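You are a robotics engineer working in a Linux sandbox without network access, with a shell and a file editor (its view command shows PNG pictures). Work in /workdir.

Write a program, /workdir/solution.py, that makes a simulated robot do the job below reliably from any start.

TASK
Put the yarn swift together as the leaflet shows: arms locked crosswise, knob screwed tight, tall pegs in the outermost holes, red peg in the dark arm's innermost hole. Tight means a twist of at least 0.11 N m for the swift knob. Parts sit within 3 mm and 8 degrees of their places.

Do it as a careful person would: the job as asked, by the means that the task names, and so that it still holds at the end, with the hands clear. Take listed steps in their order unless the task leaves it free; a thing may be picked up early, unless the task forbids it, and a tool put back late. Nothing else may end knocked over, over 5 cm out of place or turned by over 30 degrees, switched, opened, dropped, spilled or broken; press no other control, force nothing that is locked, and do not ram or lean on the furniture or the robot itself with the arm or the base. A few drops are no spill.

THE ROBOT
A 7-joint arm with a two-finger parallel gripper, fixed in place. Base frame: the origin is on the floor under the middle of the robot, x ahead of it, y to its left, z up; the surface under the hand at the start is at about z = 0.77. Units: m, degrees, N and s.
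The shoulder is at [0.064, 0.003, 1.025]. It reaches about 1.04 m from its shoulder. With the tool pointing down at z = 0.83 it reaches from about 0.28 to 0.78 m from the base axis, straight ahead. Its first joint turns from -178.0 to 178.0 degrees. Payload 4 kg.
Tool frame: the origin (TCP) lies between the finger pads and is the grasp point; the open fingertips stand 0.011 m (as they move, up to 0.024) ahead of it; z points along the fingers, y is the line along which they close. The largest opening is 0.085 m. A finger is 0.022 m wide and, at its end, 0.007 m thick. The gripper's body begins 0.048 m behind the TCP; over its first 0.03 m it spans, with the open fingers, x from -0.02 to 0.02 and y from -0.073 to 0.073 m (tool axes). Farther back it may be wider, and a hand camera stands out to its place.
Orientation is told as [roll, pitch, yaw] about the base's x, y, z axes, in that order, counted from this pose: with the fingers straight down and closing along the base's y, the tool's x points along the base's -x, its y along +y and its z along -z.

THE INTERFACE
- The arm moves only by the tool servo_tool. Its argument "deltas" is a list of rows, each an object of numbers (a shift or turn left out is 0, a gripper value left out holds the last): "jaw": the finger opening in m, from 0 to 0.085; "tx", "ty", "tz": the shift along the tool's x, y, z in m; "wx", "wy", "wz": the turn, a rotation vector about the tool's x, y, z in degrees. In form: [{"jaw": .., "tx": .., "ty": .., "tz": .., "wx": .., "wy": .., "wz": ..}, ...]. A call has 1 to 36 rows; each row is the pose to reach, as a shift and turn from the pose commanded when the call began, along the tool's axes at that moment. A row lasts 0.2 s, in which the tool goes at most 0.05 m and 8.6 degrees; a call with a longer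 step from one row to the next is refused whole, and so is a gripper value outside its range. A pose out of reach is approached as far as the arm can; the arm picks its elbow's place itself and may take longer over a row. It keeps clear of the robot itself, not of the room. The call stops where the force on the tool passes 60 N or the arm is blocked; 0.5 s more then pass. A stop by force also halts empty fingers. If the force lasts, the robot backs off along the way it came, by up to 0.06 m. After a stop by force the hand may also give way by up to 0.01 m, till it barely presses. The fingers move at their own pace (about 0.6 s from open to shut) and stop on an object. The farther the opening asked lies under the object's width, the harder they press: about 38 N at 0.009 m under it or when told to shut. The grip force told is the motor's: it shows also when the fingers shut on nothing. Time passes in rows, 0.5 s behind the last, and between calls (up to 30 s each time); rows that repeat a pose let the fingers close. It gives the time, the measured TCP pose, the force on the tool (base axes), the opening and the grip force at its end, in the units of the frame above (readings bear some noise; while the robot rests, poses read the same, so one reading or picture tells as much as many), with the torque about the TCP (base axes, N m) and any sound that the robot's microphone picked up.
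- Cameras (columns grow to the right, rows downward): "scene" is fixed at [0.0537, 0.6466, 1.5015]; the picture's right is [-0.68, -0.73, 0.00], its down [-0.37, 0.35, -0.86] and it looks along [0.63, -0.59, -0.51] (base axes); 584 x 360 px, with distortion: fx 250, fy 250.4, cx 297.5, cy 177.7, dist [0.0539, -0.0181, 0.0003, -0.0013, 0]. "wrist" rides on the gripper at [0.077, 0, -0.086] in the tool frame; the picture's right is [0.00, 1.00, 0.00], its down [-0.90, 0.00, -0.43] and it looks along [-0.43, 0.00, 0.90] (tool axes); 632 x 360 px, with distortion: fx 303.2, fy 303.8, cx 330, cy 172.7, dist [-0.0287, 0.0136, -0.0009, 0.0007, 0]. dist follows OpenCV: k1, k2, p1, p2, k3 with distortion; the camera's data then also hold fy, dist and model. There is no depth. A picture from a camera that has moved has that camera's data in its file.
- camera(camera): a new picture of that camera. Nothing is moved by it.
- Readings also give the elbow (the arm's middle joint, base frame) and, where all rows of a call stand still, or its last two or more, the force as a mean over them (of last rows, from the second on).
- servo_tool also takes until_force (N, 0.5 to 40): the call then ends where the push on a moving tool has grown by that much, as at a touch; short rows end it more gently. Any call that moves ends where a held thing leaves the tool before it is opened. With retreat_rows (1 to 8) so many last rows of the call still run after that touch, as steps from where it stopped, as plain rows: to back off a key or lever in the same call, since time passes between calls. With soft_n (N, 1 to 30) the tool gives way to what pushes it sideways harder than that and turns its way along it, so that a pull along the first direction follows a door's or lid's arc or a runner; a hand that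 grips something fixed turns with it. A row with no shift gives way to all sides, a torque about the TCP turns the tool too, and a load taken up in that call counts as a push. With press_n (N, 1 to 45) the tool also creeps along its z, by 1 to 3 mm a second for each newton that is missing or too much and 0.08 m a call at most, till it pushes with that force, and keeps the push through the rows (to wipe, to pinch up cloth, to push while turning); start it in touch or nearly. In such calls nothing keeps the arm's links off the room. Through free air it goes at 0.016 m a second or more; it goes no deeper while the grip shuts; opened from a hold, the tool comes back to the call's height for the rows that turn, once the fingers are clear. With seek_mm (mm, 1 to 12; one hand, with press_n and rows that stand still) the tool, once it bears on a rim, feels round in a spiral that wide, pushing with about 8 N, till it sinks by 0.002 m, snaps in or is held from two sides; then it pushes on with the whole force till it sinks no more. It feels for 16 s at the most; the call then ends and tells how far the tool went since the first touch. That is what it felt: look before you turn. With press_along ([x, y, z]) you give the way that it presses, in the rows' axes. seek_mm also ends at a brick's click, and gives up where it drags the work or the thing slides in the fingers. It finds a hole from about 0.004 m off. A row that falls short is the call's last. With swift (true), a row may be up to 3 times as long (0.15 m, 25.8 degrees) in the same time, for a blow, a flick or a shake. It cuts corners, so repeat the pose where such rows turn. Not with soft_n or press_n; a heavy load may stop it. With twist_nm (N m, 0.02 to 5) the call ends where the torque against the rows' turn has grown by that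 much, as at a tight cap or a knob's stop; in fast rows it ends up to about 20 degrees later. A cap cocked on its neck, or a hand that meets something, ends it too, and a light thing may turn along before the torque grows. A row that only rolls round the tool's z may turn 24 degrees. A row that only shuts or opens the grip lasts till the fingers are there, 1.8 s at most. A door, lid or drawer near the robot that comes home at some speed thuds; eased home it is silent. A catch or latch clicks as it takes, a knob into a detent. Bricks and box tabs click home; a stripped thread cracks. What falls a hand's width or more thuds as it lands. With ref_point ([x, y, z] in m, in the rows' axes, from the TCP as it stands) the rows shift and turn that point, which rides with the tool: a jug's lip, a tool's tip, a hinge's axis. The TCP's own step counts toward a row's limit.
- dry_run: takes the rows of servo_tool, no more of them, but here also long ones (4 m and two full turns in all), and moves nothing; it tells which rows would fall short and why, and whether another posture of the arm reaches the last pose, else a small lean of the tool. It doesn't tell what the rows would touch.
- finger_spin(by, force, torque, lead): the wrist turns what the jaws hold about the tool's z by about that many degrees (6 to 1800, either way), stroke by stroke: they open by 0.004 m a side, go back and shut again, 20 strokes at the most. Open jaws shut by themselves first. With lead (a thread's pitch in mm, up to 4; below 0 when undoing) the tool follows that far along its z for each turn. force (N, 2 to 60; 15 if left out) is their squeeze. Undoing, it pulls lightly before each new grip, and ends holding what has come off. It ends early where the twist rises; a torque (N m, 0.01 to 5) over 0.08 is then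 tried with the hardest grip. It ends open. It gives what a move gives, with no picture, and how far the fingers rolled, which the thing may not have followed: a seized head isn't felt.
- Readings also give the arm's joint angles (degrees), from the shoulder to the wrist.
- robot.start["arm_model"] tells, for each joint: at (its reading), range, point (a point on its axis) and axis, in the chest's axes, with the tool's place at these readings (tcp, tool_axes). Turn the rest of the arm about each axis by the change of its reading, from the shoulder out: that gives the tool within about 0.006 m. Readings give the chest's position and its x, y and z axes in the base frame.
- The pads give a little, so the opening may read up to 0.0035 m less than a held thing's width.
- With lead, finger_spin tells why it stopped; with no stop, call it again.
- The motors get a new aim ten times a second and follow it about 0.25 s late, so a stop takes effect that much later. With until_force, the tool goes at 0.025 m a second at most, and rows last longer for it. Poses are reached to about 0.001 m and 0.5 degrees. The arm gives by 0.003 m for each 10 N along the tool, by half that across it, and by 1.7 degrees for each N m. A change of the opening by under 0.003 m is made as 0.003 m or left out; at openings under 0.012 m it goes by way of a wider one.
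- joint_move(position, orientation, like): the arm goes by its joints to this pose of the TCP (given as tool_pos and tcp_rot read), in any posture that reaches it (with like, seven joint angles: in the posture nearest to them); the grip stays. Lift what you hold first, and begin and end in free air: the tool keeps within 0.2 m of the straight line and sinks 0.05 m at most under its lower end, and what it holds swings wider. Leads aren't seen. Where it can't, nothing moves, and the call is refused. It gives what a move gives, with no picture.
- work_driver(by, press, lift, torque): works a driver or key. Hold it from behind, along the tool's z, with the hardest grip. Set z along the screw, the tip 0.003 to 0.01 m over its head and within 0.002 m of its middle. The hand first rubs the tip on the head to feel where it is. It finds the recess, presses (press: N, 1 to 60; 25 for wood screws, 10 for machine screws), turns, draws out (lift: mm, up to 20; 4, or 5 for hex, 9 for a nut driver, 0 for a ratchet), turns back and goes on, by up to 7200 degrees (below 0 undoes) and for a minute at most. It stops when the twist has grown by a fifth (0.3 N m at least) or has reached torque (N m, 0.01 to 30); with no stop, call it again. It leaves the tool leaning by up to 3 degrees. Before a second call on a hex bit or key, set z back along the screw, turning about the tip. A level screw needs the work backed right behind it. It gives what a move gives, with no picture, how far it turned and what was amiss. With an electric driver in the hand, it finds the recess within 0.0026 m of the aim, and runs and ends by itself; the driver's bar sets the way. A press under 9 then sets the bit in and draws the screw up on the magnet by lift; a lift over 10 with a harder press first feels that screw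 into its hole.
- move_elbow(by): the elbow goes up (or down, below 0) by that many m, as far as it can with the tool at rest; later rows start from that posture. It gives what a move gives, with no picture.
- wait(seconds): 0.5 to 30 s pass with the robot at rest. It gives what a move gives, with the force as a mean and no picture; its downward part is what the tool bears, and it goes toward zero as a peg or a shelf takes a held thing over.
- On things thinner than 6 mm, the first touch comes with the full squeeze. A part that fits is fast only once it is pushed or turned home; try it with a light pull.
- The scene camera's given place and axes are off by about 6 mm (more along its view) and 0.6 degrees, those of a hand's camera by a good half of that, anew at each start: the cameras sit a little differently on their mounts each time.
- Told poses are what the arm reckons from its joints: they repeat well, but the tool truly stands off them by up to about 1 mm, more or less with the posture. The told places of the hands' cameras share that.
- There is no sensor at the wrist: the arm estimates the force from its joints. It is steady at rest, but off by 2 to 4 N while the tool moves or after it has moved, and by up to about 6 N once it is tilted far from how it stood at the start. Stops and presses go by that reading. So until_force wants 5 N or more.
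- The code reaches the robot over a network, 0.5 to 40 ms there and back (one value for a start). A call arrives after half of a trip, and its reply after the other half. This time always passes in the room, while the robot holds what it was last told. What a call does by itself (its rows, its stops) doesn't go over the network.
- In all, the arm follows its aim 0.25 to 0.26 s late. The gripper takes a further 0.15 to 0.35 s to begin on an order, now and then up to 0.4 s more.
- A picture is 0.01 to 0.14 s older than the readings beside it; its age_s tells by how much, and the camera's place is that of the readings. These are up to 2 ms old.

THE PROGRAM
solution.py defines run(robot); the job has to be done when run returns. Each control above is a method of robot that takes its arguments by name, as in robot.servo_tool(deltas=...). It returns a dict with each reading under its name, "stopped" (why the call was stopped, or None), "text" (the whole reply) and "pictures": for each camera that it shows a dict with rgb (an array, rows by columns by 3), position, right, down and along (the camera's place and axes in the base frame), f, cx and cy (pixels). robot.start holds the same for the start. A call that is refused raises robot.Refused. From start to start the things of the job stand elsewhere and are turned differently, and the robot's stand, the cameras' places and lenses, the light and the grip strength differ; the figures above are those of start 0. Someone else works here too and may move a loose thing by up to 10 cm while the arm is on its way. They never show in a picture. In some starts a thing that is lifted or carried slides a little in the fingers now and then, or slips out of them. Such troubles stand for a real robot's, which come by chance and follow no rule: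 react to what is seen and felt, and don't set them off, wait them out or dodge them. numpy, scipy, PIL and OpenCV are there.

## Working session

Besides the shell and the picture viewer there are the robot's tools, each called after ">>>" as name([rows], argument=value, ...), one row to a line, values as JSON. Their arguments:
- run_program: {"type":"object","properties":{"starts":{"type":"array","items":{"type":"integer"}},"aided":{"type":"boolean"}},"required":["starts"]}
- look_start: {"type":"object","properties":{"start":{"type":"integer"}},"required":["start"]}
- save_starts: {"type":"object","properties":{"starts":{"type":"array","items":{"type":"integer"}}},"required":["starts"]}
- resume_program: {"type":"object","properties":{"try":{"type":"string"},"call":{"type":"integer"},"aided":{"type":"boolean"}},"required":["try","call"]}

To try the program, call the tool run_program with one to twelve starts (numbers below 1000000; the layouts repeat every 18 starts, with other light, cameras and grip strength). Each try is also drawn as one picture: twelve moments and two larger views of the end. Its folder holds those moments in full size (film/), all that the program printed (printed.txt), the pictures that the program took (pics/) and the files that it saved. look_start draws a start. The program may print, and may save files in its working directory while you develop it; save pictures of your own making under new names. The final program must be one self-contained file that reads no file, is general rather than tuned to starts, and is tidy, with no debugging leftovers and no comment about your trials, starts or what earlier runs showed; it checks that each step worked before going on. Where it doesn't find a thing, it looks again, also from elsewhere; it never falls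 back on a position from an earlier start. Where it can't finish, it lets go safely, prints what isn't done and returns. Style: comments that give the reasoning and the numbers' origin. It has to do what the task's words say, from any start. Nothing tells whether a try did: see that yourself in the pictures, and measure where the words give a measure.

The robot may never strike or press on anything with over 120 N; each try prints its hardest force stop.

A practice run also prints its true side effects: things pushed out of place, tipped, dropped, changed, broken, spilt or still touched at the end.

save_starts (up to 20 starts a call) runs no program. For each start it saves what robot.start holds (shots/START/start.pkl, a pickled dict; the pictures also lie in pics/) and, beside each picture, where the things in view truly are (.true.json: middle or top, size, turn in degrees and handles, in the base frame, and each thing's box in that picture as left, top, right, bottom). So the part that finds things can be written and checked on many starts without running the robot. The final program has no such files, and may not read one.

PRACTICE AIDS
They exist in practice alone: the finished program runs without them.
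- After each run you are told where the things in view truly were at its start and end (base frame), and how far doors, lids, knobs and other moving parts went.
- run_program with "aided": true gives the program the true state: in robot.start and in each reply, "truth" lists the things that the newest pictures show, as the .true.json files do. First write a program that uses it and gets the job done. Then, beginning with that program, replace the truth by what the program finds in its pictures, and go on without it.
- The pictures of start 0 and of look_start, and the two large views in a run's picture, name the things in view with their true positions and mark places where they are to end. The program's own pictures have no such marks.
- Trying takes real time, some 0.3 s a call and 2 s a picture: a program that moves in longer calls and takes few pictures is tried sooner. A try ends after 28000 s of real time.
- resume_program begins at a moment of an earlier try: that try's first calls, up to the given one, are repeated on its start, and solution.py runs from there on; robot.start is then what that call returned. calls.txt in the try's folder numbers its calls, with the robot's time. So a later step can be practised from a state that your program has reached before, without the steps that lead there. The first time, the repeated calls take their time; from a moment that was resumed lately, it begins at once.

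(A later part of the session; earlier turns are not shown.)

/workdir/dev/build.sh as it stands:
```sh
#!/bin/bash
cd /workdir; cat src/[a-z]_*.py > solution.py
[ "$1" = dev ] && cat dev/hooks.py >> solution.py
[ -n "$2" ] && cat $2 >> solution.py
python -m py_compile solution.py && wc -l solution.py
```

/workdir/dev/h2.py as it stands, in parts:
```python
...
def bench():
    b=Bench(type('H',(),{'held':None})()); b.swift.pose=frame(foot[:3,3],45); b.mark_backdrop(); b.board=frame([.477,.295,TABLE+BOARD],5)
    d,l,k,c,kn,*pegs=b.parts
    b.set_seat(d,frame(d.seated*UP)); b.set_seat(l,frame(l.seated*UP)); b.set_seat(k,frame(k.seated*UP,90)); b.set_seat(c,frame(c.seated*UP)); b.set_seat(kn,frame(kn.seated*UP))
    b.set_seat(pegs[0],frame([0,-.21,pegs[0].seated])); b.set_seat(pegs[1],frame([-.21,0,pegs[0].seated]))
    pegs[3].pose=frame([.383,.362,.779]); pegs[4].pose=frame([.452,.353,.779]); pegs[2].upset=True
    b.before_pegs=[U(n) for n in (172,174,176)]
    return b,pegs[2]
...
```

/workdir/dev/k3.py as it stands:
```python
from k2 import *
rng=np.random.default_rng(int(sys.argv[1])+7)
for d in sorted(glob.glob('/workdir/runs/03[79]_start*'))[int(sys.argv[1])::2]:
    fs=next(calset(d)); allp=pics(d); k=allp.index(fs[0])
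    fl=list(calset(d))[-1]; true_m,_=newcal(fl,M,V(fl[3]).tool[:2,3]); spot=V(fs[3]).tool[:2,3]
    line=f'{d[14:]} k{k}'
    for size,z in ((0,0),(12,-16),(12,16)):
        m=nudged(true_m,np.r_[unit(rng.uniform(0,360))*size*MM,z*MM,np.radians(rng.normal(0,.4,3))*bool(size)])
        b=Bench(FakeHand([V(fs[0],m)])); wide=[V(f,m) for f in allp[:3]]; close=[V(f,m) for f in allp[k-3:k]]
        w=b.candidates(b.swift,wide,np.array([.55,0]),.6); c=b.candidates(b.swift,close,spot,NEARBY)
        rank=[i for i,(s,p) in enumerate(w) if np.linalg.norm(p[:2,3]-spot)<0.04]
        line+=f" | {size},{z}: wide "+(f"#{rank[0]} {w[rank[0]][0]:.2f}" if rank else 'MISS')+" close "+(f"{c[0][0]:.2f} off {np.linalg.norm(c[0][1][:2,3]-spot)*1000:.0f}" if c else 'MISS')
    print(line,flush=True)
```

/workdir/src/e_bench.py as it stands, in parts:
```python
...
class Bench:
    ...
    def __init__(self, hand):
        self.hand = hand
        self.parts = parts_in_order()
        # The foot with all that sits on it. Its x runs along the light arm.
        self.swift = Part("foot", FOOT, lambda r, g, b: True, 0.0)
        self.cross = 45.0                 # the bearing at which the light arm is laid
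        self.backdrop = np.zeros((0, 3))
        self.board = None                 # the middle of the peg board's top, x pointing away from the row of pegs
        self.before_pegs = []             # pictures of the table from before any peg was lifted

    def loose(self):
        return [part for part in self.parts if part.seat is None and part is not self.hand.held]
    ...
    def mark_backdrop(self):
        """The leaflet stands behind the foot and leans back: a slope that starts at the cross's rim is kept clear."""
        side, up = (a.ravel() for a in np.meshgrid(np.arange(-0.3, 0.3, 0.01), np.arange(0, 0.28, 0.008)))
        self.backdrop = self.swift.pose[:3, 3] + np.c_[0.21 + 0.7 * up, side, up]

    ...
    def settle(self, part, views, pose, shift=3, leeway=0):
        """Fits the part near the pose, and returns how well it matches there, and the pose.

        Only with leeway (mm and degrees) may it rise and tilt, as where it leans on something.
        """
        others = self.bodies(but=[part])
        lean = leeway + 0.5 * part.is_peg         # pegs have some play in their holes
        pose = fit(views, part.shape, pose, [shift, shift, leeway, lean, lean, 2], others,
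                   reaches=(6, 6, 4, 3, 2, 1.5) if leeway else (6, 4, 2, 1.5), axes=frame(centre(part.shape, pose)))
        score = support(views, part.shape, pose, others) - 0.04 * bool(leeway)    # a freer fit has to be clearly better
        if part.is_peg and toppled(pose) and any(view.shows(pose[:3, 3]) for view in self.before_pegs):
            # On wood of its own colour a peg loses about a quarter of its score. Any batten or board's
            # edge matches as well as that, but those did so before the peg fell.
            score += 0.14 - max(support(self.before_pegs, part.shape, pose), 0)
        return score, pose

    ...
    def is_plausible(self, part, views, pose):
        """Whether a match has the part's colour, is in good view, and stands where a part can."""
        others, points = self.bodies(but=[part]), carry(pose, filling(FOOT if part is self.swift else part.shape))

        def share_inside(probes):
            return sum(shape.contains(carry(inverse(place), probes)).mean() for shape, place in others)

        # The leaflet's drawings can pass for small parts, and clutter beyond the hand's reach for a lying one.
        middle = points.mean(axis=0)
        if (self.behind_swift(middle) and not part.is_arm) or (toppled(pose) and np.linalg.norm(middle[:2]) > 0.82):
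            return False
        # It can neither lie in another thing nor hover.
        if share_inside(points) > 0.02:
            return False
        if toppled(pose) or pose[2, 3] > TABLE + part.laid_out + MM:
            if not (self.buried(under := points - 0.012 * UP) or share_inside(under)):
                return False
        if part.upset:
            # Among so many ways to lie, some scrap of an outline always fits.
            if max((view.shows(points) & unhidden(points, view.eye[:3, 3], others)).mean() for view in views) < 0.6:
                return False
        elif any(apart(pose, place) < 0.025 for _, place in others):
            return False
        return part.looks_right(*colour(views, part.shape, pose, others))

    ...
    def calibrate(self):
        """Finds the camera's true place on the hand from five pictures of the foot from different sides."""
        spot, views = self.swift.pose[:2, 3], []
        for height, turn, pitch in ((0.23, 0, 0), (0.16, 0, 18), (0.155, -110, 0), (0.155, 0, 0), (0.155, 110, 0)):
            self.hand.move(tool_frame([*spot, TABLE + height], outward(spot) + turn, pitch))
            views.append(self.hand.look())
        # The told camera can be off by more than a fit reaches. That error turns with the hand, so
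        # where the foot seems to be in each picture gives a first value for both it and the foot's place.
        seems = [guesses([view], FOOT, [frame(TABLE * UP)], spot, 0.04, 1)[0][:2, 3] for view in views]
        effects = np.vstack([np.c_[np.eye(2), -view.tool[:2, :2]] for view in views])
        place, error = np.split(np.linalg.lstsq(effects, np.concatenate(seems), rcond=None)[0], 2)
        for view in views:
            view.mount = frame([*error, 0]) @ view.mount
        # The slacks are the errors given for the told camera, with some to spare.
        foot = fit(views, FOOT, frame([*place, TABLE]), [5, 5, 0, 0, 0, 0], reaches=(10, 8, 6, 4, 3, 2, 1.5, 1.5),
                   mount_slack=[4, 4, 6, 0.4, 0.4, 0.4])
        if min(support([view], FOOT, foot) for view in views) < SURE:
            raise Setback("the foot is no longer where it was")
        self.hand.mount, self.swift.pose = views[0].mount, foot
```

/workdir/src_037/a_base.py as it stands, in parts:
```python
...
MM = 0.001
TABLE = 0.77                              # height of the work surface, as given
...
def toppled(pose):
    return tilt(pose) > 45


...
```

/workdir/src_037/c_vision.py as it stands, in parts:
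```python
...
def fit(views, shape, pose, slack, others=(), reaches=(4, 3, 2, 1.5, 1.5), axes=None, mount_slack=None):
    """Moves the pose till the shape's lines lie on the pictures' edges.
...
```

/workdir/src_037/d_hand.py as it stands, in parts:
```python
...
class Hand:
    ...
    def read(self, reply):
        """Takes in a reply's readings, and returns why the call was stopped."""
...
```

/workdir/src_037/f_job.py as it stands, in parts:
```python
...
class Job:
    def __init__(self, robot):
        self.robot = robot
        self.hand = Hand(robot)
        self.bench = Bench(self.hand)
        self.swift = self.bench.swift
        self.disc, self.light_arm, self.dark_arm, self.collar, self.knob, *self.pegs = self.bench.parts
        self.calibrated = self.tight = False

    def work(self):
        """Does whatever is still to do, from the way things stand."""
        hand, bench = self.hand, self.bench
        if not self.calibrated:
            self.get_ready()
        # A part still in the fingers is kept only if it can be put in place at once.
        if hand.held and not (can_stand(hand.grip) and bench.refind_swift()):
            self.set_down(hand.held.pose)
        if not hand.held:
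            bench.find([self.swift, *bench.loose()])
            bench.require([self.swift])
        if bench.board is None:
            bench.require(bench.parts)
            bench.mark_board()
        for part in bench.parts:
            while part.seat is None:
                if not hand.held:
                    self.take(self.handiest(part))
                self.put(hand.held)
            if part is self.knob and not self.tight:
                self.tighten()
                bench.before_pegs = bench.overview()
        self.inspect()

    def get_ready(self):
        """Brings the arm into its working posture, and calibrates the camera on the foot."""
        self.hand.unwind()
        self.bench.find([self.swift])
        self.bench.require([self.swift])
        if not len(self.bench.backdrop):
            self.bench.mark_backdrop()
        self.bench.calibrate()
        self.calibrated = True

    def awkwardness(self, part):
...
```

View /workdir/dev/v.png

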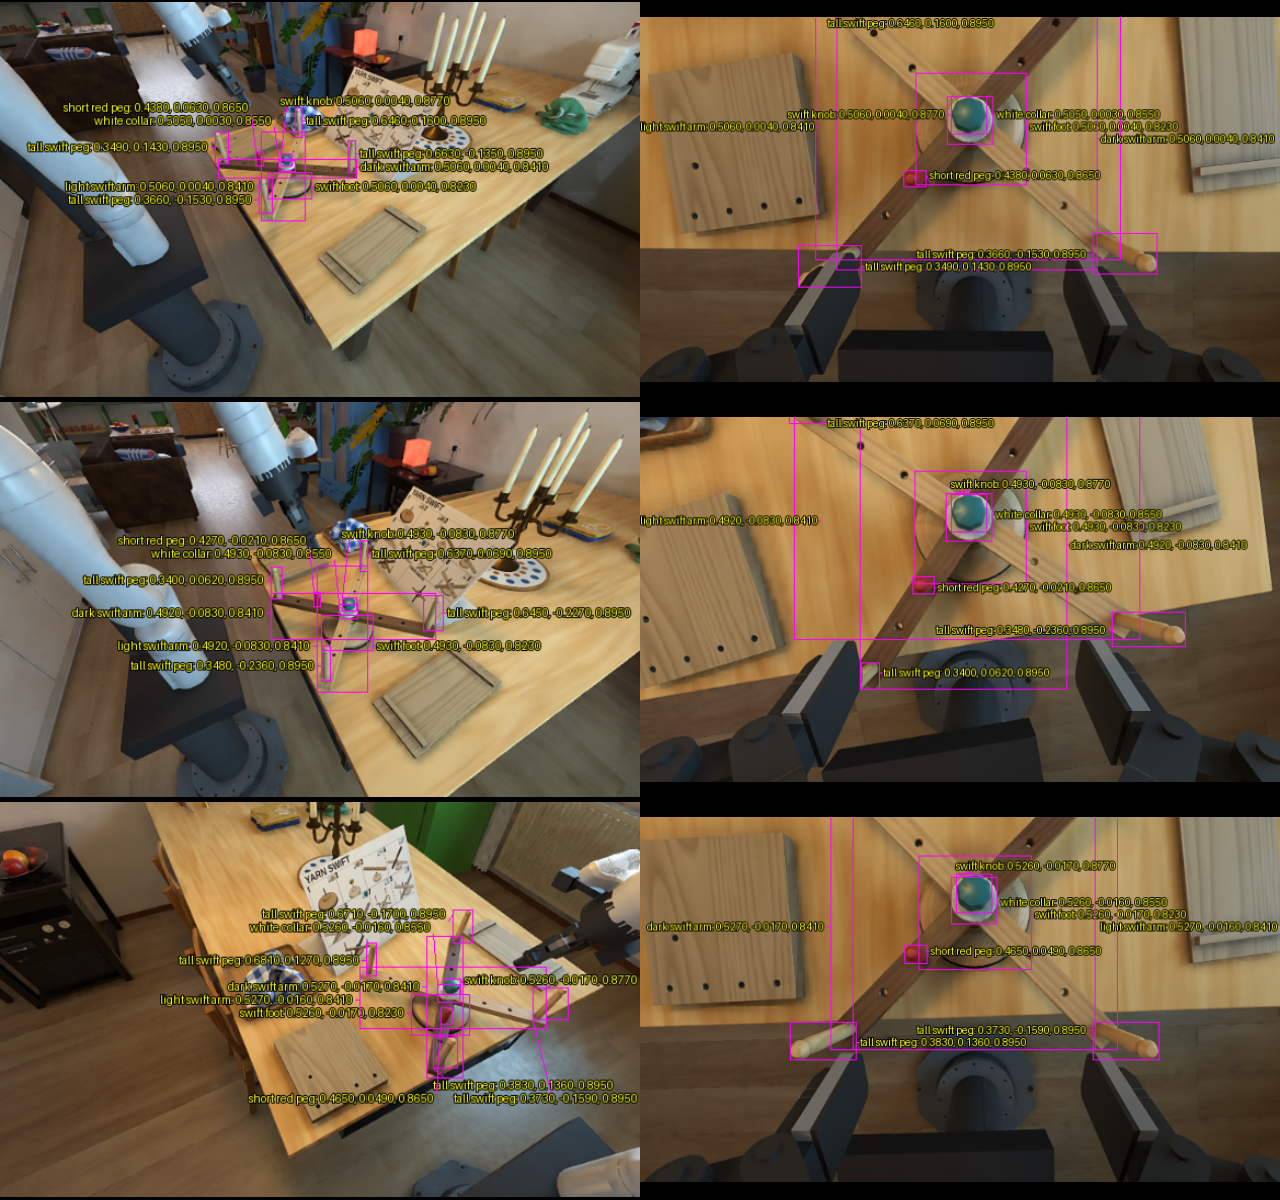

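```bash
cd /workdir && python - <<'E'
def sub(p,old,new):
    s=open(p).read(); assert s.count(old)==1,(p,old,s.count(old)); open(p,'w').write(s.replace(old,new))
B,J='src/e_bench.py','src/f_job.py'
sub(B,'''        self.before_pegs = []             # pictures of the table from before any peg was lifted
''','''        self.before_pegs = []             # pictures of the table from before any peg was lifted
        self.calibrated = False
''')
sub(B,"self.backdrop = self.swift.pose[:3, 3] + np.c_[0.21 + 0.7 * up, side, up]","self.backdrop = np.r_[self.swift.pose[:2, 3], TABLE] + np.c_[0.21 + 0.7 * up, side, up]")
sub(B,'''        pose = fit(views, part.shape, pose, [shift, shift, leeway, lean, lean, 2], others,
''','''        rise = leeway if self.calibrated else 6   # the told camera's error along its view shifts all heights
        pose = fit(views, part.shape, pose, [shift, shift, rise, lean, lean, 2], others,
''')
sub(B,"        if toppled(pose) or pose[2, 3] > TABLE + part.laid_out + MM:\n","        if part.upset and (toppled(pose) or pose[2, 3] > TABLE + part.laid_out + MM):\n")
sub(B,"        self.hand.mount, self.swift.pose = views[0].mount, foot\n","        self.hand.mount, self.swift.pose, self.calibrated = views[0].mount, foot, True\n")
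sub(J,"        self.calibrated = self.tight = False\n","        self.tight = False\n")
sub(J,"        if not self.calibrated:\n","        if not bench.calibrated:\n")
sub(J,"        self.bench.calibrate()\n        self.calibrated = True\n","        self.bench.calibrate()\n")
E
python - <<'E'
s=open('/workdir/dev/k3.py').read()
s=s.replace("((0,0),(12,-16),(12,16))","((0,0),(12,-16),(12,16),(5,-22),(5,22))").replace("if c else 'MISS')","if c else 'MISS')+(f' wrong {max([s for s,p in w if np.linalg.norm(p[:2,3]-spot)>0.08],default=0):.2f}' if size==0 else '')")
open('/workdir/dev/k3.py','w').write(s)
E
cd dev && (OMP_NUM_THREADS=1 python k3.py 0 > k3_0.txt & OMP_NUM_THREADS=1 python k3.py 1 > k3_1.txt; wait); cat k3_0.txt k3_1.txt
```

```text
037_start49 k6 | 0,0: wide #0 0.79 close 0.82 off 1 wrong 0.37 | 12,-16: wide #0 0.73 close 0.71 off 14 | 12,16: wide #0 0.46 close 0.81 off 10 | 5,-22: wide #0 0.62 close 0.79 off 7 | 5,22: wide #0 0.64 close 0.81 off 3
037_start51 k6 | 0,0: wide #0 0.72 close 0.81 off 3 wrong 0.42 | 12,-16: wide #0 0.60 close 0.78 off 9 | 12,16: wide #0 0.43 close 0.77 off 12 | 5,-22: wide #0 0.65 close 0.78 off 8 | 5,22: wide #0 0.60 close 0.80 off 6
037_start53 k6 | 0,0: wide #0 0.71 close 0.78 off 1 wrong 0.00 | 12,-16: wide #0 0.71 close 0.73 off 8 | 12,16: wide MISS close 0.69 off 14 | 5,-22: wide #0 0.41 close 0.40 off 8 | 5,22: wide #0 0.54 close 0.77 off 5
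037_start55 k6 | 0,0: wide #0 0.77 close 0.79 off 6 wrong 0.00 | 12,-16: wide #0 0.68 close 0.77 off 18 | 12,16: wide #0 0.68 close 0.72 off 20 | 5,-22: wide #0 0.72 close 0.78 off 2 | 5,22: wide #0 0.54 close 0.79 off 6
037_start57 k6 | 0,0: wide #0 0.71 close 0.77 off 1 wrong 0.45 | 12,-16: wide #0 0.61 close 0.76 off 10 | 12,16: wide #0 0.66 close 0.73 off 11 | 5,-22: wide #0 0.48 close 0.37 off 5 | 5,22: wide #0 0.67 close 0.76 off 7
039_start58 k6 | 0,0: wide #0 0.71 close 0.78 off 3 wrong 0.00 | 12,-16: wide #1 0.51 close 0.60 off 14 | 12,16: wide #0 0.48 close 0.72 off 9 | 5,-22: wide #0 0.58 close 0.61 off 6 | 5,22: wide #0 0.59 close 0.69 off 11
039_start60 k6 | 0,0: wide #0 0.74 close 0.77 off 3 wrong 0.46 | 12,-16: wide #0 0.73 close 0.75 off 13 | 12,16: wide #0 0.58 close 0.74 off 14 | 5,-22: wide #0 0.66 close 0.54 off 11 | 5,22: wide #0 0.48 close 0.78 off 6
039_start62 k6 | 0,0: wide #0 0.73 close 0.75 off 5 wrong 0.00 | 12,-16: wide #0 0.57 close 0.71 off 17 | 12,16: wide #0 0.55 close 0.74 off 14 | 5,-22: wide #0 0.68 close 0.75 off 3 | 5,22: wide #0 0.65 close 0.74 off 14
039_start64 k6 | 0,0: wide #0 0.75 close 0.78 off 4 wrong 0.38 | 12,-16: wide #0 0.43 close 0.72 off 17 | 12,16: wide #0 0.42 close 0.73 off 15 | 5,-22: wide #0 0.67 close 0.40 off 8 | 5,22: wide #0 0.63 close 0.77 off 5
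037_start50 k6 | 0,0: wide #0 0.78 close 0.81 off 3 wrong 0.00 | 12,-16: wide #0 0.62 close 0.79 off 12 | 12,16: wide #0 0.69 close 0.76 off 9 | 5,-22: wide #0 0.75 close 0.81 off 2 | 5,22: wide #0 0.72 close 0.81 off 5
037_start52 k6 | 0,0: wide #0 0.73 close 0.76 off 4 wrong 0.00 | 12,-16: wide #0 0.60 close 0.73 off 14 | 12,16: wide MISS close 0.71 off 16 | 5,-22: wide #0 0.79 close 0.75 off 6 | 5,22: wide #0 0.54 close 0.74 off 8
037_start54 k6 | 0,0: wide #0 0.76 close 0.78 off 1 wrong 0.00 | 12,-16: wide #0 0.75 close 0.77 off 10 | 12,16: wide #0 0.55 close 0.72 off 15 | 5,-22: wide #0 0.71 close 0.77 off 2 | 5,22: wide #0 0.58 close 0.75 off 6
037_start56 k6 | 0,0: wide #0 0.79 close 0.79 off 1 wrong 0.00 | 12,-16: wide #0 0.60 close 0.73 off 12 | 12,16: wide #0 0.63 close 0.75 off 11 | 5,-22: wide #0 0.65 close 0.74 off 9 | 5,22: wide #0 0.52 close 0.79 off 5
037_start66 k6 | 0,0: wide #0 0.73 close 0.73 off 2 wrong 0.00 | 12,-16: wide #0 0.51 close 0.68 off 14 | 12,16: wide #0 0.53 close 0.69 off 15 | 5,-22: wide #0 0.65 close 0.72 off 6 | 5,22: wide #0 0.61 close 0.74 off 6
039_start59 k6 | 0,0: wide #0 0.64 close 0.77 off 5 wrong 0.00 | 12,-16: wide #0 0.56 close 0.65 off 14 | 12,16: wide #0 0.47 close 0.69 off 8 | 5,-22: wide #0 0.53 close 0.49 off 14 | 5,22: wide #0 0.45 close 0.64 off 3
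039_start61 k6 | 0,0: wide #0 0.79 close 0.80 off 8 wrong 0.00 | 12,-16: wide #0 0.57 close 0.71 off 20 | 12,16: wide #0 0.65 close 0.79 off 12 | 5,-22: wide #0 0.70 close 0.80 off 3 | 5,22: wide #0 0.57 close 0.75 off 14
039_start63 k6 | 0,0: wide #0 0.78 close 0.79 off 11 wrong 0.36 | 12,-16: wide #0 0.69 close 0.77 off 8 | 12,16: wide #0 0.62 close 0.74 off 20 | 5,-22: wide #0 0.78 close 0.76 off 6 | 5,22: wide #0 0.71 close 0.79 off 13
039_start65 k6 | 0,0: wide #0 0.76 close 0.79 off 5 wrong 0.00 | 12,-16: wide #0 0.53 close 0.64 off 17 | 12,16: wide #0 0.58 close 0.66 off 12 | 5,-22: wide #0 0.50 close 0.51 off 10 | 5,22: wide #0 0.48 close 0.67 off 5
```

```bash
cd /workdir && dev/build.sh && awk 'length>120' solution.py | wc -l && diff dev/final_037.py solution.py; cp solution.py dev/final_040.py; rm -rf src_040; cp -r src src_040
```

```text
1473 solution.py
0
802a803
>         self.calibrated = False
825c826
<         self.backdrop = self.swift.pose[:3, 3] + np.c_[0.21 + 0.7 * up, side, up]
---
>         self.backdrop = np.r_[self.swift.pose[:2, 3], TABLE] + np.c_[0.21 + 0.7 * up, side, up]
903c904,905
<         pose = fit(views, part.shape, pose, [shift, shift, leeway, lean, lean, 2], others,
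---
>         rise = leeway if self.calibrated else 6   # the told camera's error along its view shifts all heights
>         pose = fit(views, part.shape, pose, [shift, shift, rise, lean, lean, 2], others,
962c964
<         if toppled(pose) or pose[2, 3] > TABLE + part.laid_out + MM:
---
>         if part.upset and (toppled(pose) or pose[2, 3] > TABLE + part.laid_out + MM):
1051,1052c1053
<         spot, foot = self.swift.pose[:2, 3], self.swift.pose
<         views = []
---
>         spot, views = self.swift.pose[:2, 3], []
1055a1057,1063
>         # The told camera can be off by more than a fit reaches. That error turns with the hand, so
>         # where the foot seems to be in each picture gives a first value for both it and the foot's place.
>         seems = [guesses([view], FOOT, [frame(TABLE * UP)], spot, 0.04, 1)[0][:2, 3] for view in views]
>         effects = np.vstack([np.c_[np.eye(2), -view.tool[:2, :2]] for view in views])
>         place, error = np.split(np.linalg.lstsq(effects, np.concatenate(seems), rcond=None)[0], 2)
>         for view in views:
>             view.mount = frame([*error, 0]) @ view.mount
1057c1065
<         foot = fit(views, FOOT, foot, [5, 5, 0, 0, 0, 0], reaches=(10, 8, 6, 4, 3, 2, 1.5, 1.5),
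---
>         foot = fit(views, FOOT, frame([*place, TABLE]), [5, 5, 0, 0, 0, 0], reaches=(10, 8, 6, 4, 3, 2, 1.5, 1.5),
1061c1069
<         self.hand.mount, self.swift.pose = views[0].mount, foot
---
>         self.hand.mount, self.swift.pose, self.calibrated = views[0].mount, foot, True
1144c1152
<         self.calibrated = self.tight = False
---
>         self.tight = False
1149c1157
<         if not self.calibrated:
---
>         if not bench.calibrated:
1178d1185
<         self.calibrated = True
```

>>> run_program(starts=[63,67,68,69,70,71,72,73,74,75,76])

```text
start 63: the program ran to its end; ended at 649 s after 244 calls; force stops 0; side effects: none; picture: runs/041_start63/film.png
truly, at the start (base frame, m): swift foot middle [0.44, 0.033, 0.823], turned -51.0 degrees; brass bearing disc middle [0.485, 0.429, 0.802], turned -90.0 degrees; light swift arm middle [0.61, -0.317, 0.799], turned 4.0 degrees; dark swift arm middle [0.606, -0.251, 0.799], turned 4.0 degrees; white collar middle [0.485, 0.341, 0.801], turned -90.0 degrees; tall swift peg middle [0.342, 0.46, 0.842], turned -90.0 degrees; tall swift peg middle [0.342, 0.41, 0.842], turned -90.0 degrees; tall swift peg middle [0.342, 0.36, 0.842], turned -90.0 degrees; tall swift peg middle [0.342, 0.31, 0.842], turned -90.0 degrees; short red peg middle [0.41, 0.445, 0.812], turned -90.0 degrees; swift knob middle [0.41, 0.365, 0.811], turned -90.0 degrees; arm rest board middle [0.608, -0.284, 0.78], turned -86.0 degrees; yarn swift leaflet middle [0.803, 0.058, 0.903], turned -80.0 degrees
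truly, at the end (base frame, m): swift foot middle [0.44, 0.033, 0.823], turned -51.0 degrees; brass bearing disc middle [0.44, 0.033, 0.826], turned -121.0 degrees; light swift arm middle [0.44, 0.033, 0.841], turned 46.0 degrees; dark swift arm middle [0.44, 0.033, 0.841], turned -44.0 degrees; white collar middle [0.44, 0.033, 0.855], turned -84.0 degrees; tall swift peg middle [0.289, 0.178, 0.895], turned -114.0 degrees; tall swift peg middle [0.587, 0.183, 0.895], turned -17.0 degrees; tall swift peg middle [0.293, -0.118, 0.895], turned -37.0 degrees; tall swift peg middle [0.591, -0.113, 0.895], turned -27.0 degrees; short red peg middle [0.505, -0.03, 0.865], turned -140.0 degrees; swift knob middle [0.44, 0.033, 0.877], turned -104.0 degrees; peg board middle [0.43, 0.385, 0.783], turned -90.0 degrees
The swift is put together.

start 67: the program ran to its end; ended at 611 s after 235 calls; force stops 0; side effects: none; picture: runs/041_start67/film.png
truly, at the start (base frame, m): swift foot middle [0.529, 0.188, 0.823], turned 96.0 degrees; brass bearing disc middle [0.574, 0.536, 0.802], turned -86.0 degrees; light swift arm middle [0.606, -0.223, 0.799], turned -17.0 degrees; dark swift arm middle [0.625, -0.16, 0.799], turned -17.0 degrees; white collar middle [0.581, 0.448, 0.801], turned -86.0 degrees; tall swift peg middle [0.43, 0.556, 0.842], turned -86.0 degrees; tall swift peg middle [0.433, 0.506, 0.842], turned -86.0 degrees; tall swift peg middle [0.437, 0.457, 0.842], turned -86.0 degrees; tall swift peg middle [0.441, 0.407, 0.842], turned -86.0 degrees; short red peg middle [0.498, 0.546, 0.812], turned -86.0 degrees; swift knob middle [0.504, 0.467, 0.811], turned -86.0 degrees
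truly, at the end (base frame, m): swift foot middle [0.529, 0.188, 0.823], turned 96.0 degrees; brass bearing disc middle [0.529, 0.188, 0.826], turned -105.0 degrees; light swift arm middle [0.529, 0.188, 0.841], turned 48.0 degrees; dark swift arm middle [0.53, 0.188, 0.841], turned -42.0 degrees; white collar middle [0.53, 0.188, 0.855], turned -75.0 degrees; tall swift peg middle [0.373, 0.329, 0.895], turned -17.0 degrees; tall swift peg middle [0.67, 0.345, 0.895], turned -101.0 degrees; tall swift peg middle [0.389, 0.032, 0.895], turned 0.0 degrees; tall swift peg middle [0.686, 0.048, 0.895], turned 70.0 degrees; short red peg middle [0.463, 0.248, 0.865], turned -167.0 degrees; swift knob middle [0.529, 0.188, 0.877], turned -68.0 degrees
The swift is put together.

start 68: the program ran to its end; ended at 922 s after 345 calls; force stops 0; side effects: none; picture: runs/041_start68/film.png
truly, at the start (base frame, m): swift foot middle [0.513, 0.058, 0.823], turned 100.0 degrees; brass bearing disc middle [0.527, 0.398, 0.802], turned -86.0 degrees; light swift arm middle [0.511, -0.387, 0.799], turned -12.0 degrees; dark swift arm middle [0.525, -0.323, 0.799], turned -12.0 degrees; white collar middle [0.534, 0.31, 0.801], turned -86.0 degrees; tall swift peg middle [0.382, 0.418, 0.842], turned -86.0 degrees; tall swift peg middle [0.386, 0.368, 0.842], turned -86.0 degrees; tall swift peg middle [0.39, 0.318, 0.842], turned -86.0 degrees; tall swift peg middle [0.393, 0.268, 0.842], turned -86.0 degrees; short red peg middle [0.451, 0.408, 0.812], turned -86.0 degrees; swift knob middle [0.457, 0.328, 0.811], turned -86.0 degrees; peg board middle [0.475, 0.35, 0.783], turned -86.0 degrees; yarn swift leaflet middle [0.826, 0.004, 0.903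], turned -83.0 degrees
truly, at the end (base frame, m): swift foot middle [0.513, 0.058, 0.823], turned 100.0 degrees; brass bearing disc middle [0.513, 0.058, 0.826], turned -116.0 degrees; light swift arm middle [0.513, 0.057, 0.841], turned 64.0 degrees; dark swift arm middle [0.513, 0.057, 0.841], turned -26.0 degrees; white collar middle [0.513, 0.058, 0.855], turned -60.0 degrees; tall swift peg middle [0.606, 0.246, 0.895], turned -172.0 degrees; tall swift peg middle [0.324, 0.15, 0.895], turned -81.0 degrees; tall swift peg middle [0.421, -0.132, 0.895], turned -19.0 degrees; tall swift peg middle [0.701, -0.035, 0.895], turned 70.0 degrees; short red peg middle [0.432, 0.097, 0.865], turned -147.0 degrees; swift knob middle [0.513, 0.058, 0.877], turned -107.0 degrees; peg board middle [0.476, 0.35, 0.783], turned -86.0 degrees
Setback: the light arm slipped out of the fingers.
Setback: the tall peg slipped out of the fingers.
The swift is put together.

start 69: the program ran to its end; ended at 744 s after 273 calls; force stops 0; side effects: none; picture: runs/041_start69/film.png
truly, at the start (base frame, m): swift foot middle [0.525, 0.098, 0.823], turned -71.0 degrees; brass bearing disc middle [0.572, 0.382, 0.802], turned -85.0 degrees; light swift arm middle [0.605, -0.38, 0.799], turned 2.0 degrees; dark swift arm middle [0.603, -0.314, 0.799], turned 2.0 degrees; white collar middle [0.58, 0.295, 0.801], turned -85.0 degrees; tall swift peg middle [0.427, 0.401, 0.842], turned -85.0 degrees; tall swift peg middle [0.432, 0.351, 0.842], turned -85.0 degrees; tall swift peg middle [0.436, 0.301, 0.842], turned -85.0 degrees; tall swift peg middle [0.44, 0.252, 0.842], turned -85.0 degrees; short red peg middle [0.496, 0.392, 0.812], turned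 -85.0 degrees; swift knob middle [0.503, 0.312, 0.811], turned -85.0 degrees; peg board middle [0.521, 0.334, 0.783], turned -85.0 degrees
truly, at the end (base frame, m): swift foot middle [0.526, 0.098, 0.823], turned -74.0 degrees; brass bearing disc middle [0.525, 0.098, 0.826], turned -34.0 degrees; light swift arm middle [0.526, 0.098, 0.841], turned 50.0 degrees; dark swift arm middle [0.526, 0.099, 0.841], turned -40.0 degrees; white collar middle [0.526, 0.099, 0.855], turned -34.0 degrees; tall swift peg middle [0.364, 0.233, 0.895], turned -96.0 degrees; tall swift peg middle [0.661, 0.259, 0.895], turned 94.0 degrees; tall swift peg middle [0.391, -0.062, 0.895], turned -18.0 degrees; tall swift peg middle [0.687, -0.036, 0.895], turned 84.0 degrees; short red peg middle [0.457, 0.156, 0.865], turned -159.0 degrees; swift knob middle [0.526, 0.098, 0.877], turned -65.0 degrees; peg board middle [0.522, 0.334, 0.783], turned -85.0 degrees
Setback: the red peg slipped out of the fingers.
The swift is put together.

start 70: the program ran to its end; ended at 628 s after 244 calls; force stops 0; side effects: none; picture: runs/041_start70/film.png
truly, at the start (base frame, m): swift foot middle [0.503, 0.118, 0.823], turned 107.0 degrees; brass bearing disc middle [0.535, 0.429, 0.802], turned -90.0 degrees; light swift arm middle [0.585, -0.309, 0.799], turned -3.0 degrees; dark swift arm middle [0.588, -0.243, 0.799], turned -3.0 degrees; white collar middle [0.535, 0.341, 0.801], turned -90.0 degrees; tall swift peg middle [0.392, 0.46, 0.842], turned -90.0 degrees; tall swift peg middle [0.392, 0.41, 0.842], turned -90.0 degrees; tall swift peg middle [0.392, 0.36, 0.842], turned -90.0 degrees; tall swift peg middle [0.392, 0.31, 0.842], turned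 -90.0 degrees; short red peg middle [0.46, 0.445, 0.812], turned -90.0 degrees; swift knob middle [0.46, 0.365, 0.811], turned -90.0 degrees; peg board middle [0.48, 0.385, 0.783], turned -90.0 degrees
truly, at the end (base frame, m): swift foot middle [0.502, 0.118, 0.823], turned 105.0 degrees; light swift arm middle [0.502, 0.118, 0.841], turned 50.0 degrees; dark swift arm middle [0.503, 0.118, 0.841], turned -40.0 degrees; white collar middle [0.502, 0.118, 0.855], turned -81.0 degrees; tall swift peg middle [0.341, 0.252, 0.895], turned -98.0 degrees; tall swift peg middle [0.637, 0.279, 0.895], turned -59.0 degrees; tall swift peg middle [0.368, -0.044, 0.895], turned -4.0 degrees; tall swift peg middle [0.664, -0.017, 0.895], turned -60.0 degrees; short red peg middle [0.572, 0.06, 0.865], turned -145.0 degrees; swift knob middle [0.502, 0.118, 0.877], turned -59.0 degrees; peg board middle [0.48, 0.385, 0.783], turned -90.0 degrees
The swift is put together.

start 71: the program ran to its end; ended at 620 s after 234 calls; force stops 0; side effects: none; picture: runs/041_start71/film.png
truly, at the start (base frame, m): swift foot middle [0.584, 0.156, 0.823], turned 30.0 degrees; brass bearing disc middle [0.628, 0.504, 0.802], turned -86.0 degrees; light swift arm middle [0.648, -0.257, 0.799], turned 5.0 degrees; dark swift arm middle [0.643, -0.191, 0.799], turned 5.0 degrees; white collar middle [0.633, 0.417, 0.801], turned -86.0 degrees; tall swift peg middle [0.483, 0.527, 0.842], turned -86.0 degrees; tall swift peg middle [0.486, 0.477, 0.842], turned -86.0 degrees; tall swift peg middle [0.489, 0.427, 0.842], turned -86.0 degrees; tall swift peg middle [0.492, 0.377, 0.842], turned -86.0 degrees; short red peg middle [0.552, 0.516, 0.812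], turned -86.0 degrees; swift knob middle [0.557, 0.436, 0.811], turned -86.0 degrees; arm rest board middle [0.645, -0.224, 0.78], turned -85.0 degrees
truly, at the end (base frame, m): swift foot middle [0.584, 0.156, 0.823], turned 30.0 degrees; brass bearing disc middle [0.584, 0.156, 0.826], turned -62.0 degrees; light swift arm middle [0.584, 0.157, 0.841], turned 48.0 degrees; dark swift arm middle [0.584, 0.157, 0.841], turned -42.0 degrees; white collar middle [0.584, 0.156, 0.855], turned -78.0 degrees; tall swift peg middle [0.429, 0.297, 0.895], turned -7.0 degrees; tall swift peg middle [0.725, 0.312, 0.895], turned -123.0 degrees; tall swift peg middle [0.443, 0.001, 0.895], turned -11.0 degrees; tall swift peg middle [0.74, 0.016, 0.895], turned -115.0 degrees; short red peg middle [0.651, 0.096, 0.865], turned -158.0 degrees; swift knob middle [0.584, 0.156, 0.877], turned -66.0 degrees
The swift is put together.

start 72: the program ran to its end; ended at 798 s after 296 calls; force stops 0; side effects: none; picture: runs/041_start72/film.png
truly, at the start (base frame, m): swift foot middle [0.438, -0.022, 0.823], turned -76.0 degrees; brass bearing disc middle [0.521, 0.398, 0.802], turned -85.0 degrees; light swift arm middle [0.672, -0.38, 0.799], turned -1.0 degrees; dark swift arm middle [0.674, -0.314, 0.799], turned -1.0 degrees; white collar middle [0.528, 0.31, 0.801], turned -85.0 degrees; tall swift peg middle [0.376, 0.417, 0.842], turned -85.0 degrees; tall swift peg middle [0.38, 0.368, 0.842], turned -85.0 degrees; tall swift peg middle [0.384, 0.318, 0.842], turned -85.0 degrees; tall swift peg middle [0.388, 0.268, 0.842], turned -85.0 degrees; short red peg middle [0.445, 0.408, 0.812], turned -85.0 degrees; swift knob middle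 [0.452, 0.328, 0.811], turned -85.0 degrees
truly, at the end (base frame, m): swift foot middle [0.438, -0.022, 0.823], turned -76.0 degrees; brass bearing disc middle [0.438, -0.022, 0.826], turned -138.0 degrees; light swift arm middle [0.437, -0.022, 0.841], turned 46.0 degrees; dark swift arm middle [0.437, -0.022, 0.841], turned -43.0 degrees; white collar middle [0.438, -0.021, 0.855], turned -108.0 degrees; tall swift peg middle [0.283, 0.121, 0.895], turned -108.0 degrees; tall swift peg middle [0.583, 0.129, 0.895], turned 8.0 degrees; tall swift peg middle [0.292, -0.174, 0.895], turned -44.0 degrees; tall swift peg middle [0.591, -0.165, 0.895], turned -26.0 degrees; short red peg middle [0.372, 0.039, 0.865], turned -167.0 degrees; swift knob middle [0.438, -0.022, 0.877], turned -108.0 degrees
Setback: the brass disc slipped out of the fingers.
The swift is put together.

start 73: the program ran to its end; ended at 616 s after 232 calls; force stops 0; side effects: none; picture: runs/041_start73/film.png
truly, at the start (base frame, m): swift foot middle [0.59, 0.051, 0.823], turned -88.0 degrees; brass bearing disc middle [0.635, 0.379, 0.802], turned -90.0 degrees; light swift arm middle [0.662, -0.372, 0.799], turned -18.0 degrees; dark swift arm middle [0.682, -0.309, 0.799], turned -18.0 degrees; white collar middle [0.635, 0.291, 0.801], turned -90.0 degrees; tall swift peg middle [0.492, 0.41, 0.842], turned -90.0 degrees; tall swift peg middle [0.492, 0.36, 0.842], turned -90.0 degrees; tall swift peg middle [0.492, 0.31, 0.842], turned -90.0 degrees; tall swift peg middle [0.492, 0.26, 0.842], turned -90.0 degrees; short red peg middle [0.56, 0.395, 0.812], turned -90.0 degrees; swift knob middle [0.56, 0.315, 0.811], turned -90.0 degrees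; peg board middle [0.58, 0.335, 0.783], turned -90.0 degrees
truly, at the end (base frame, m): swift foot middle [0.59, 0.051, 0.823], turned -89.0 degrees; brass bearing disc middle [0.59, 0.051, 0.826], turned -31.0 degrees; light swift arm middle [0.591, 0.051, 0.841], turned 48.0 degrees; dark swift arm middle [0.59, 0.051, 0.841], turned -42.0 degrees; white collar middle [0.59, 0.051, 0.855], turned -82.0 degrees; tall swift peg middle [0.434, 0.191, 0.895], turned -135.0 degrees; tall swift peg middle [0.73, 0.208, 0.895], turned -114.0 degrees; tall swift peg middle [0.452, -0.106, 0.895], turned -24.0 degrees; tall swift peg middle [0.747, -0.089, 0.895], turned -122.0 degrees; short red peg middle [0.523, 0.111, 0.865], turned -166.0 degrees; swift knob middle [0.59, 0.051, 0.877], turned -99.0 degrees
The swift is put together.

start 74: the program ran to its end; ended at 637 s after 239 calls; force stops 0; side effects: none; picture: runs/041_start74/film.png
truly, at the start (base frame, m): swift foot middle [0.458, 0.096, 0.823], turned -178.0 degrees; brass bearing disc middle [0.473, 0.381, 0.802], turned -87.0 degrees; light swift arm middle [0.571, -0.384, 0.799], turned -5.0 degrees; dark swift arm middle [0.577, -0.318, 0.799], turned -5.0 degrees; white collar middle [0.477, 0.293, 0.801], turned -87.0 degrees; tall swift peg middle [0.328, 0.405, 0.842], turned -87.0 degrees; tall swift peg middle [0.331, 0.355, 0.842], turned -87.0 degrees; tall swift peg middle [0.333, 0.305, 0.842], turned -87.0 degrees; tall swift peg middle [0.336, 0.255, 0.842], turned -87.0 degrees; short red peg middle [0.397, 0.393, 0.812], turned -87.0 degrees; swift knob middle [0.401, 0.313, 0.811], turned -87.0 degrees; peg board middle [0.42, 0.334, 0.783],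 turned -87.0 degrees; yarn swift leaflet middle [0.821, 0.008, 0.903], turned -87.0 degrees
truly, at the end (base frame, m): swift foot middle [0.458, 0.096, 0.823], turned -178.0 degrees; brass bearing disc middle [0.458, 0.096, 0.826], turned -117.0 degrees; light swift arm middle [0.459, 0.096, 0.841], turned 57.0 degrees; dark swift arm middle [0.458, 0.096, 0.841], turned -33.0 degrees; white collar middle [0.458, 0.096, 0.855], turned -80.0 degrees; tall swift peg middle [0.283, 0.211, 0.895], turned -99.0 degrees; tall swift peg middle [0.573, 0.272, 0.895], turned -8.0 degrees; tall swift peg middle [0.344, -0.081, 0.895], turned -22.0 degrees; tall swift peg middle [0.634, -0.019, 0.895], turned 40.0 degrees; short red peg middle [0.383, 0.145, 0.865], turned -158.0 degrees; swift knob middle [0.458, 0.096, 0.877], turned -69.0 degrees; peg board middle [0.42, 0.334, 0.783], turned -87.0 degrees
The swift is put together.

start 75: the program ran to its end; ended at 636 s after 246 calls; force stops 0; side effects: none; picture: runs/041_start75/film.png
truly, at the start (base frame, m): swift foot middle [0.551, -0.002, 0.823], turned 28.0 degrees; brass bearing disc middle [0.579, 0.398, 0.802], turned -85.0 degrees; light swift arm middle [0.643, -0.349, 0.799], turned -9.0 degrees; dark swift arm middle [0.653, -0.284, 0.799], turned -9.0 degrees; white collar middle [0.586, 0.31, 0.801], turned -85.0 degrees; tall swift peg middle [0.434, 0.417, 0.842], turned -85.0 degrees; tall swift peg middle [0.438, 0.367, 0.842], turned -85.0 degrees; tall swift peg middle [0.442, 0.318, 0.842], turned -85.0 degrees; tall swift peg middle [0.446, 0.268, 0.842], turned -85.0 degrees; short red peg middle [0.503, 0.408, 0.812], turned -85.0 degrees; swift knob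 middle [0.509, 0.328, 0.811], turned -85.0 degrees; peg board middle [0.528, 0.35, 0.783], turned -85.0 degrees
truly, at the end (base frame, m): swift foot middle [0.55, -0.001, 0.823], turned 25.0 degrees; brass bearing disc middle [0.55, -0.001, 0.826], turned -58.0 degrees; light swift arm middle [0.551, -0.001, 0.841], turned 45.0 degrees; dark swift arm middle [0.551, -0.001, 0.841], turned -45.0 degrees; white collar middle [0.55, -0.001, 0.855], turned -111.0 degrees; tall swift peg middle [0.403, 0.148, 0.895], turned -104.0 degrees; tall swift peg middle [0.7, 0.146, 0.895], turned -83.0 degrees; tall swift peg middle [0.401, -0.149, 0.895], turned -33.0 degrees; tall swift peg middle [0.699, -0.15, 0.895], turned 67.0 degrees; short red peg middle [0.487, 0.063, 0.865], turned -165.0 degrees; swift knob middle [0.55, -0.001, 0.877], turned -99.0 degrees
The swift is put together.

start 76: the program ran to its end; ended at 616 s after 236 calls; force stops 0; side effects: none; picture: runs/041_start76/film.png
truly, at the start (base frame, m): swift foot middle [0.639, 0.046, 0.823], turned -161.0 degrees; brass bearing disc middle [0.635, 0.329, 0.802], turned -90.0 degrees; light swift arm middle [0.637, -0.398, 0.799], turned -5.0 degrees; dark swift arm middle [0.644, -0.333, 0.799], turned -5.0 degrees; white collar middle [0.635, 0.241, 0.801], turned -90.0 degrees; tall swift peg middle [0.492, 0.36, 0.842], turned -90.0 degrees; tall swift peg middle [0.492, 0.31, 0.842], turned -90.0 degrees; tall swift peg middle [0.492, 0.26, 0.842], turned -90.0 degrees; tall swift peg middle [0.492, 0.21, 0.842], turned -90.0 degrees; short red peg middle [0.56, 0.345, 0.812], turned -90.0 degrees; swift knob middle [0.56, 0.265, 0.811], turned -90.0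 degrees; peg board middle [0.58, 0.285, 0.783], turned -90.0 degrees
truly, at the end (base frame, m): swift foot middle [0.64, 0.046, 0.823], turned -162.0 degrees; brass bearing disc middle [0.64, 0.046, 0.826], turned -28.0 degrees; light swift arm middle [0.64, 0.047, 0.841], turned 58.0 degrees; dark swift arm middle [0.64, 0.046, 0.841], turned -32.0 degrees; white collar middle [0.64, 0.046, 0.855], turned -92.0 degrees; tall swift peg middle [0.461, 0.157, 0.895], turned -115.0 degrees; tall swift peg middle [0.751, 0.226, 0.895], turned -127.0 degrees; tall swift peg middle [0.53, -0.132, 0.895], turned -13.0 degrees; tall swift peg middle [0.818, -0.064, 0.895], turned -162.0 degrees; short red peg middle [0.564, 0.094, 0.865], turned -156.0 degrees; swift knob middle [0.64, 0.046, 0.877], turned -71.0 degrees; peg board middle [0.58, 0.285, 0.783], turned -90.0 degrees
The swift is put together.
```

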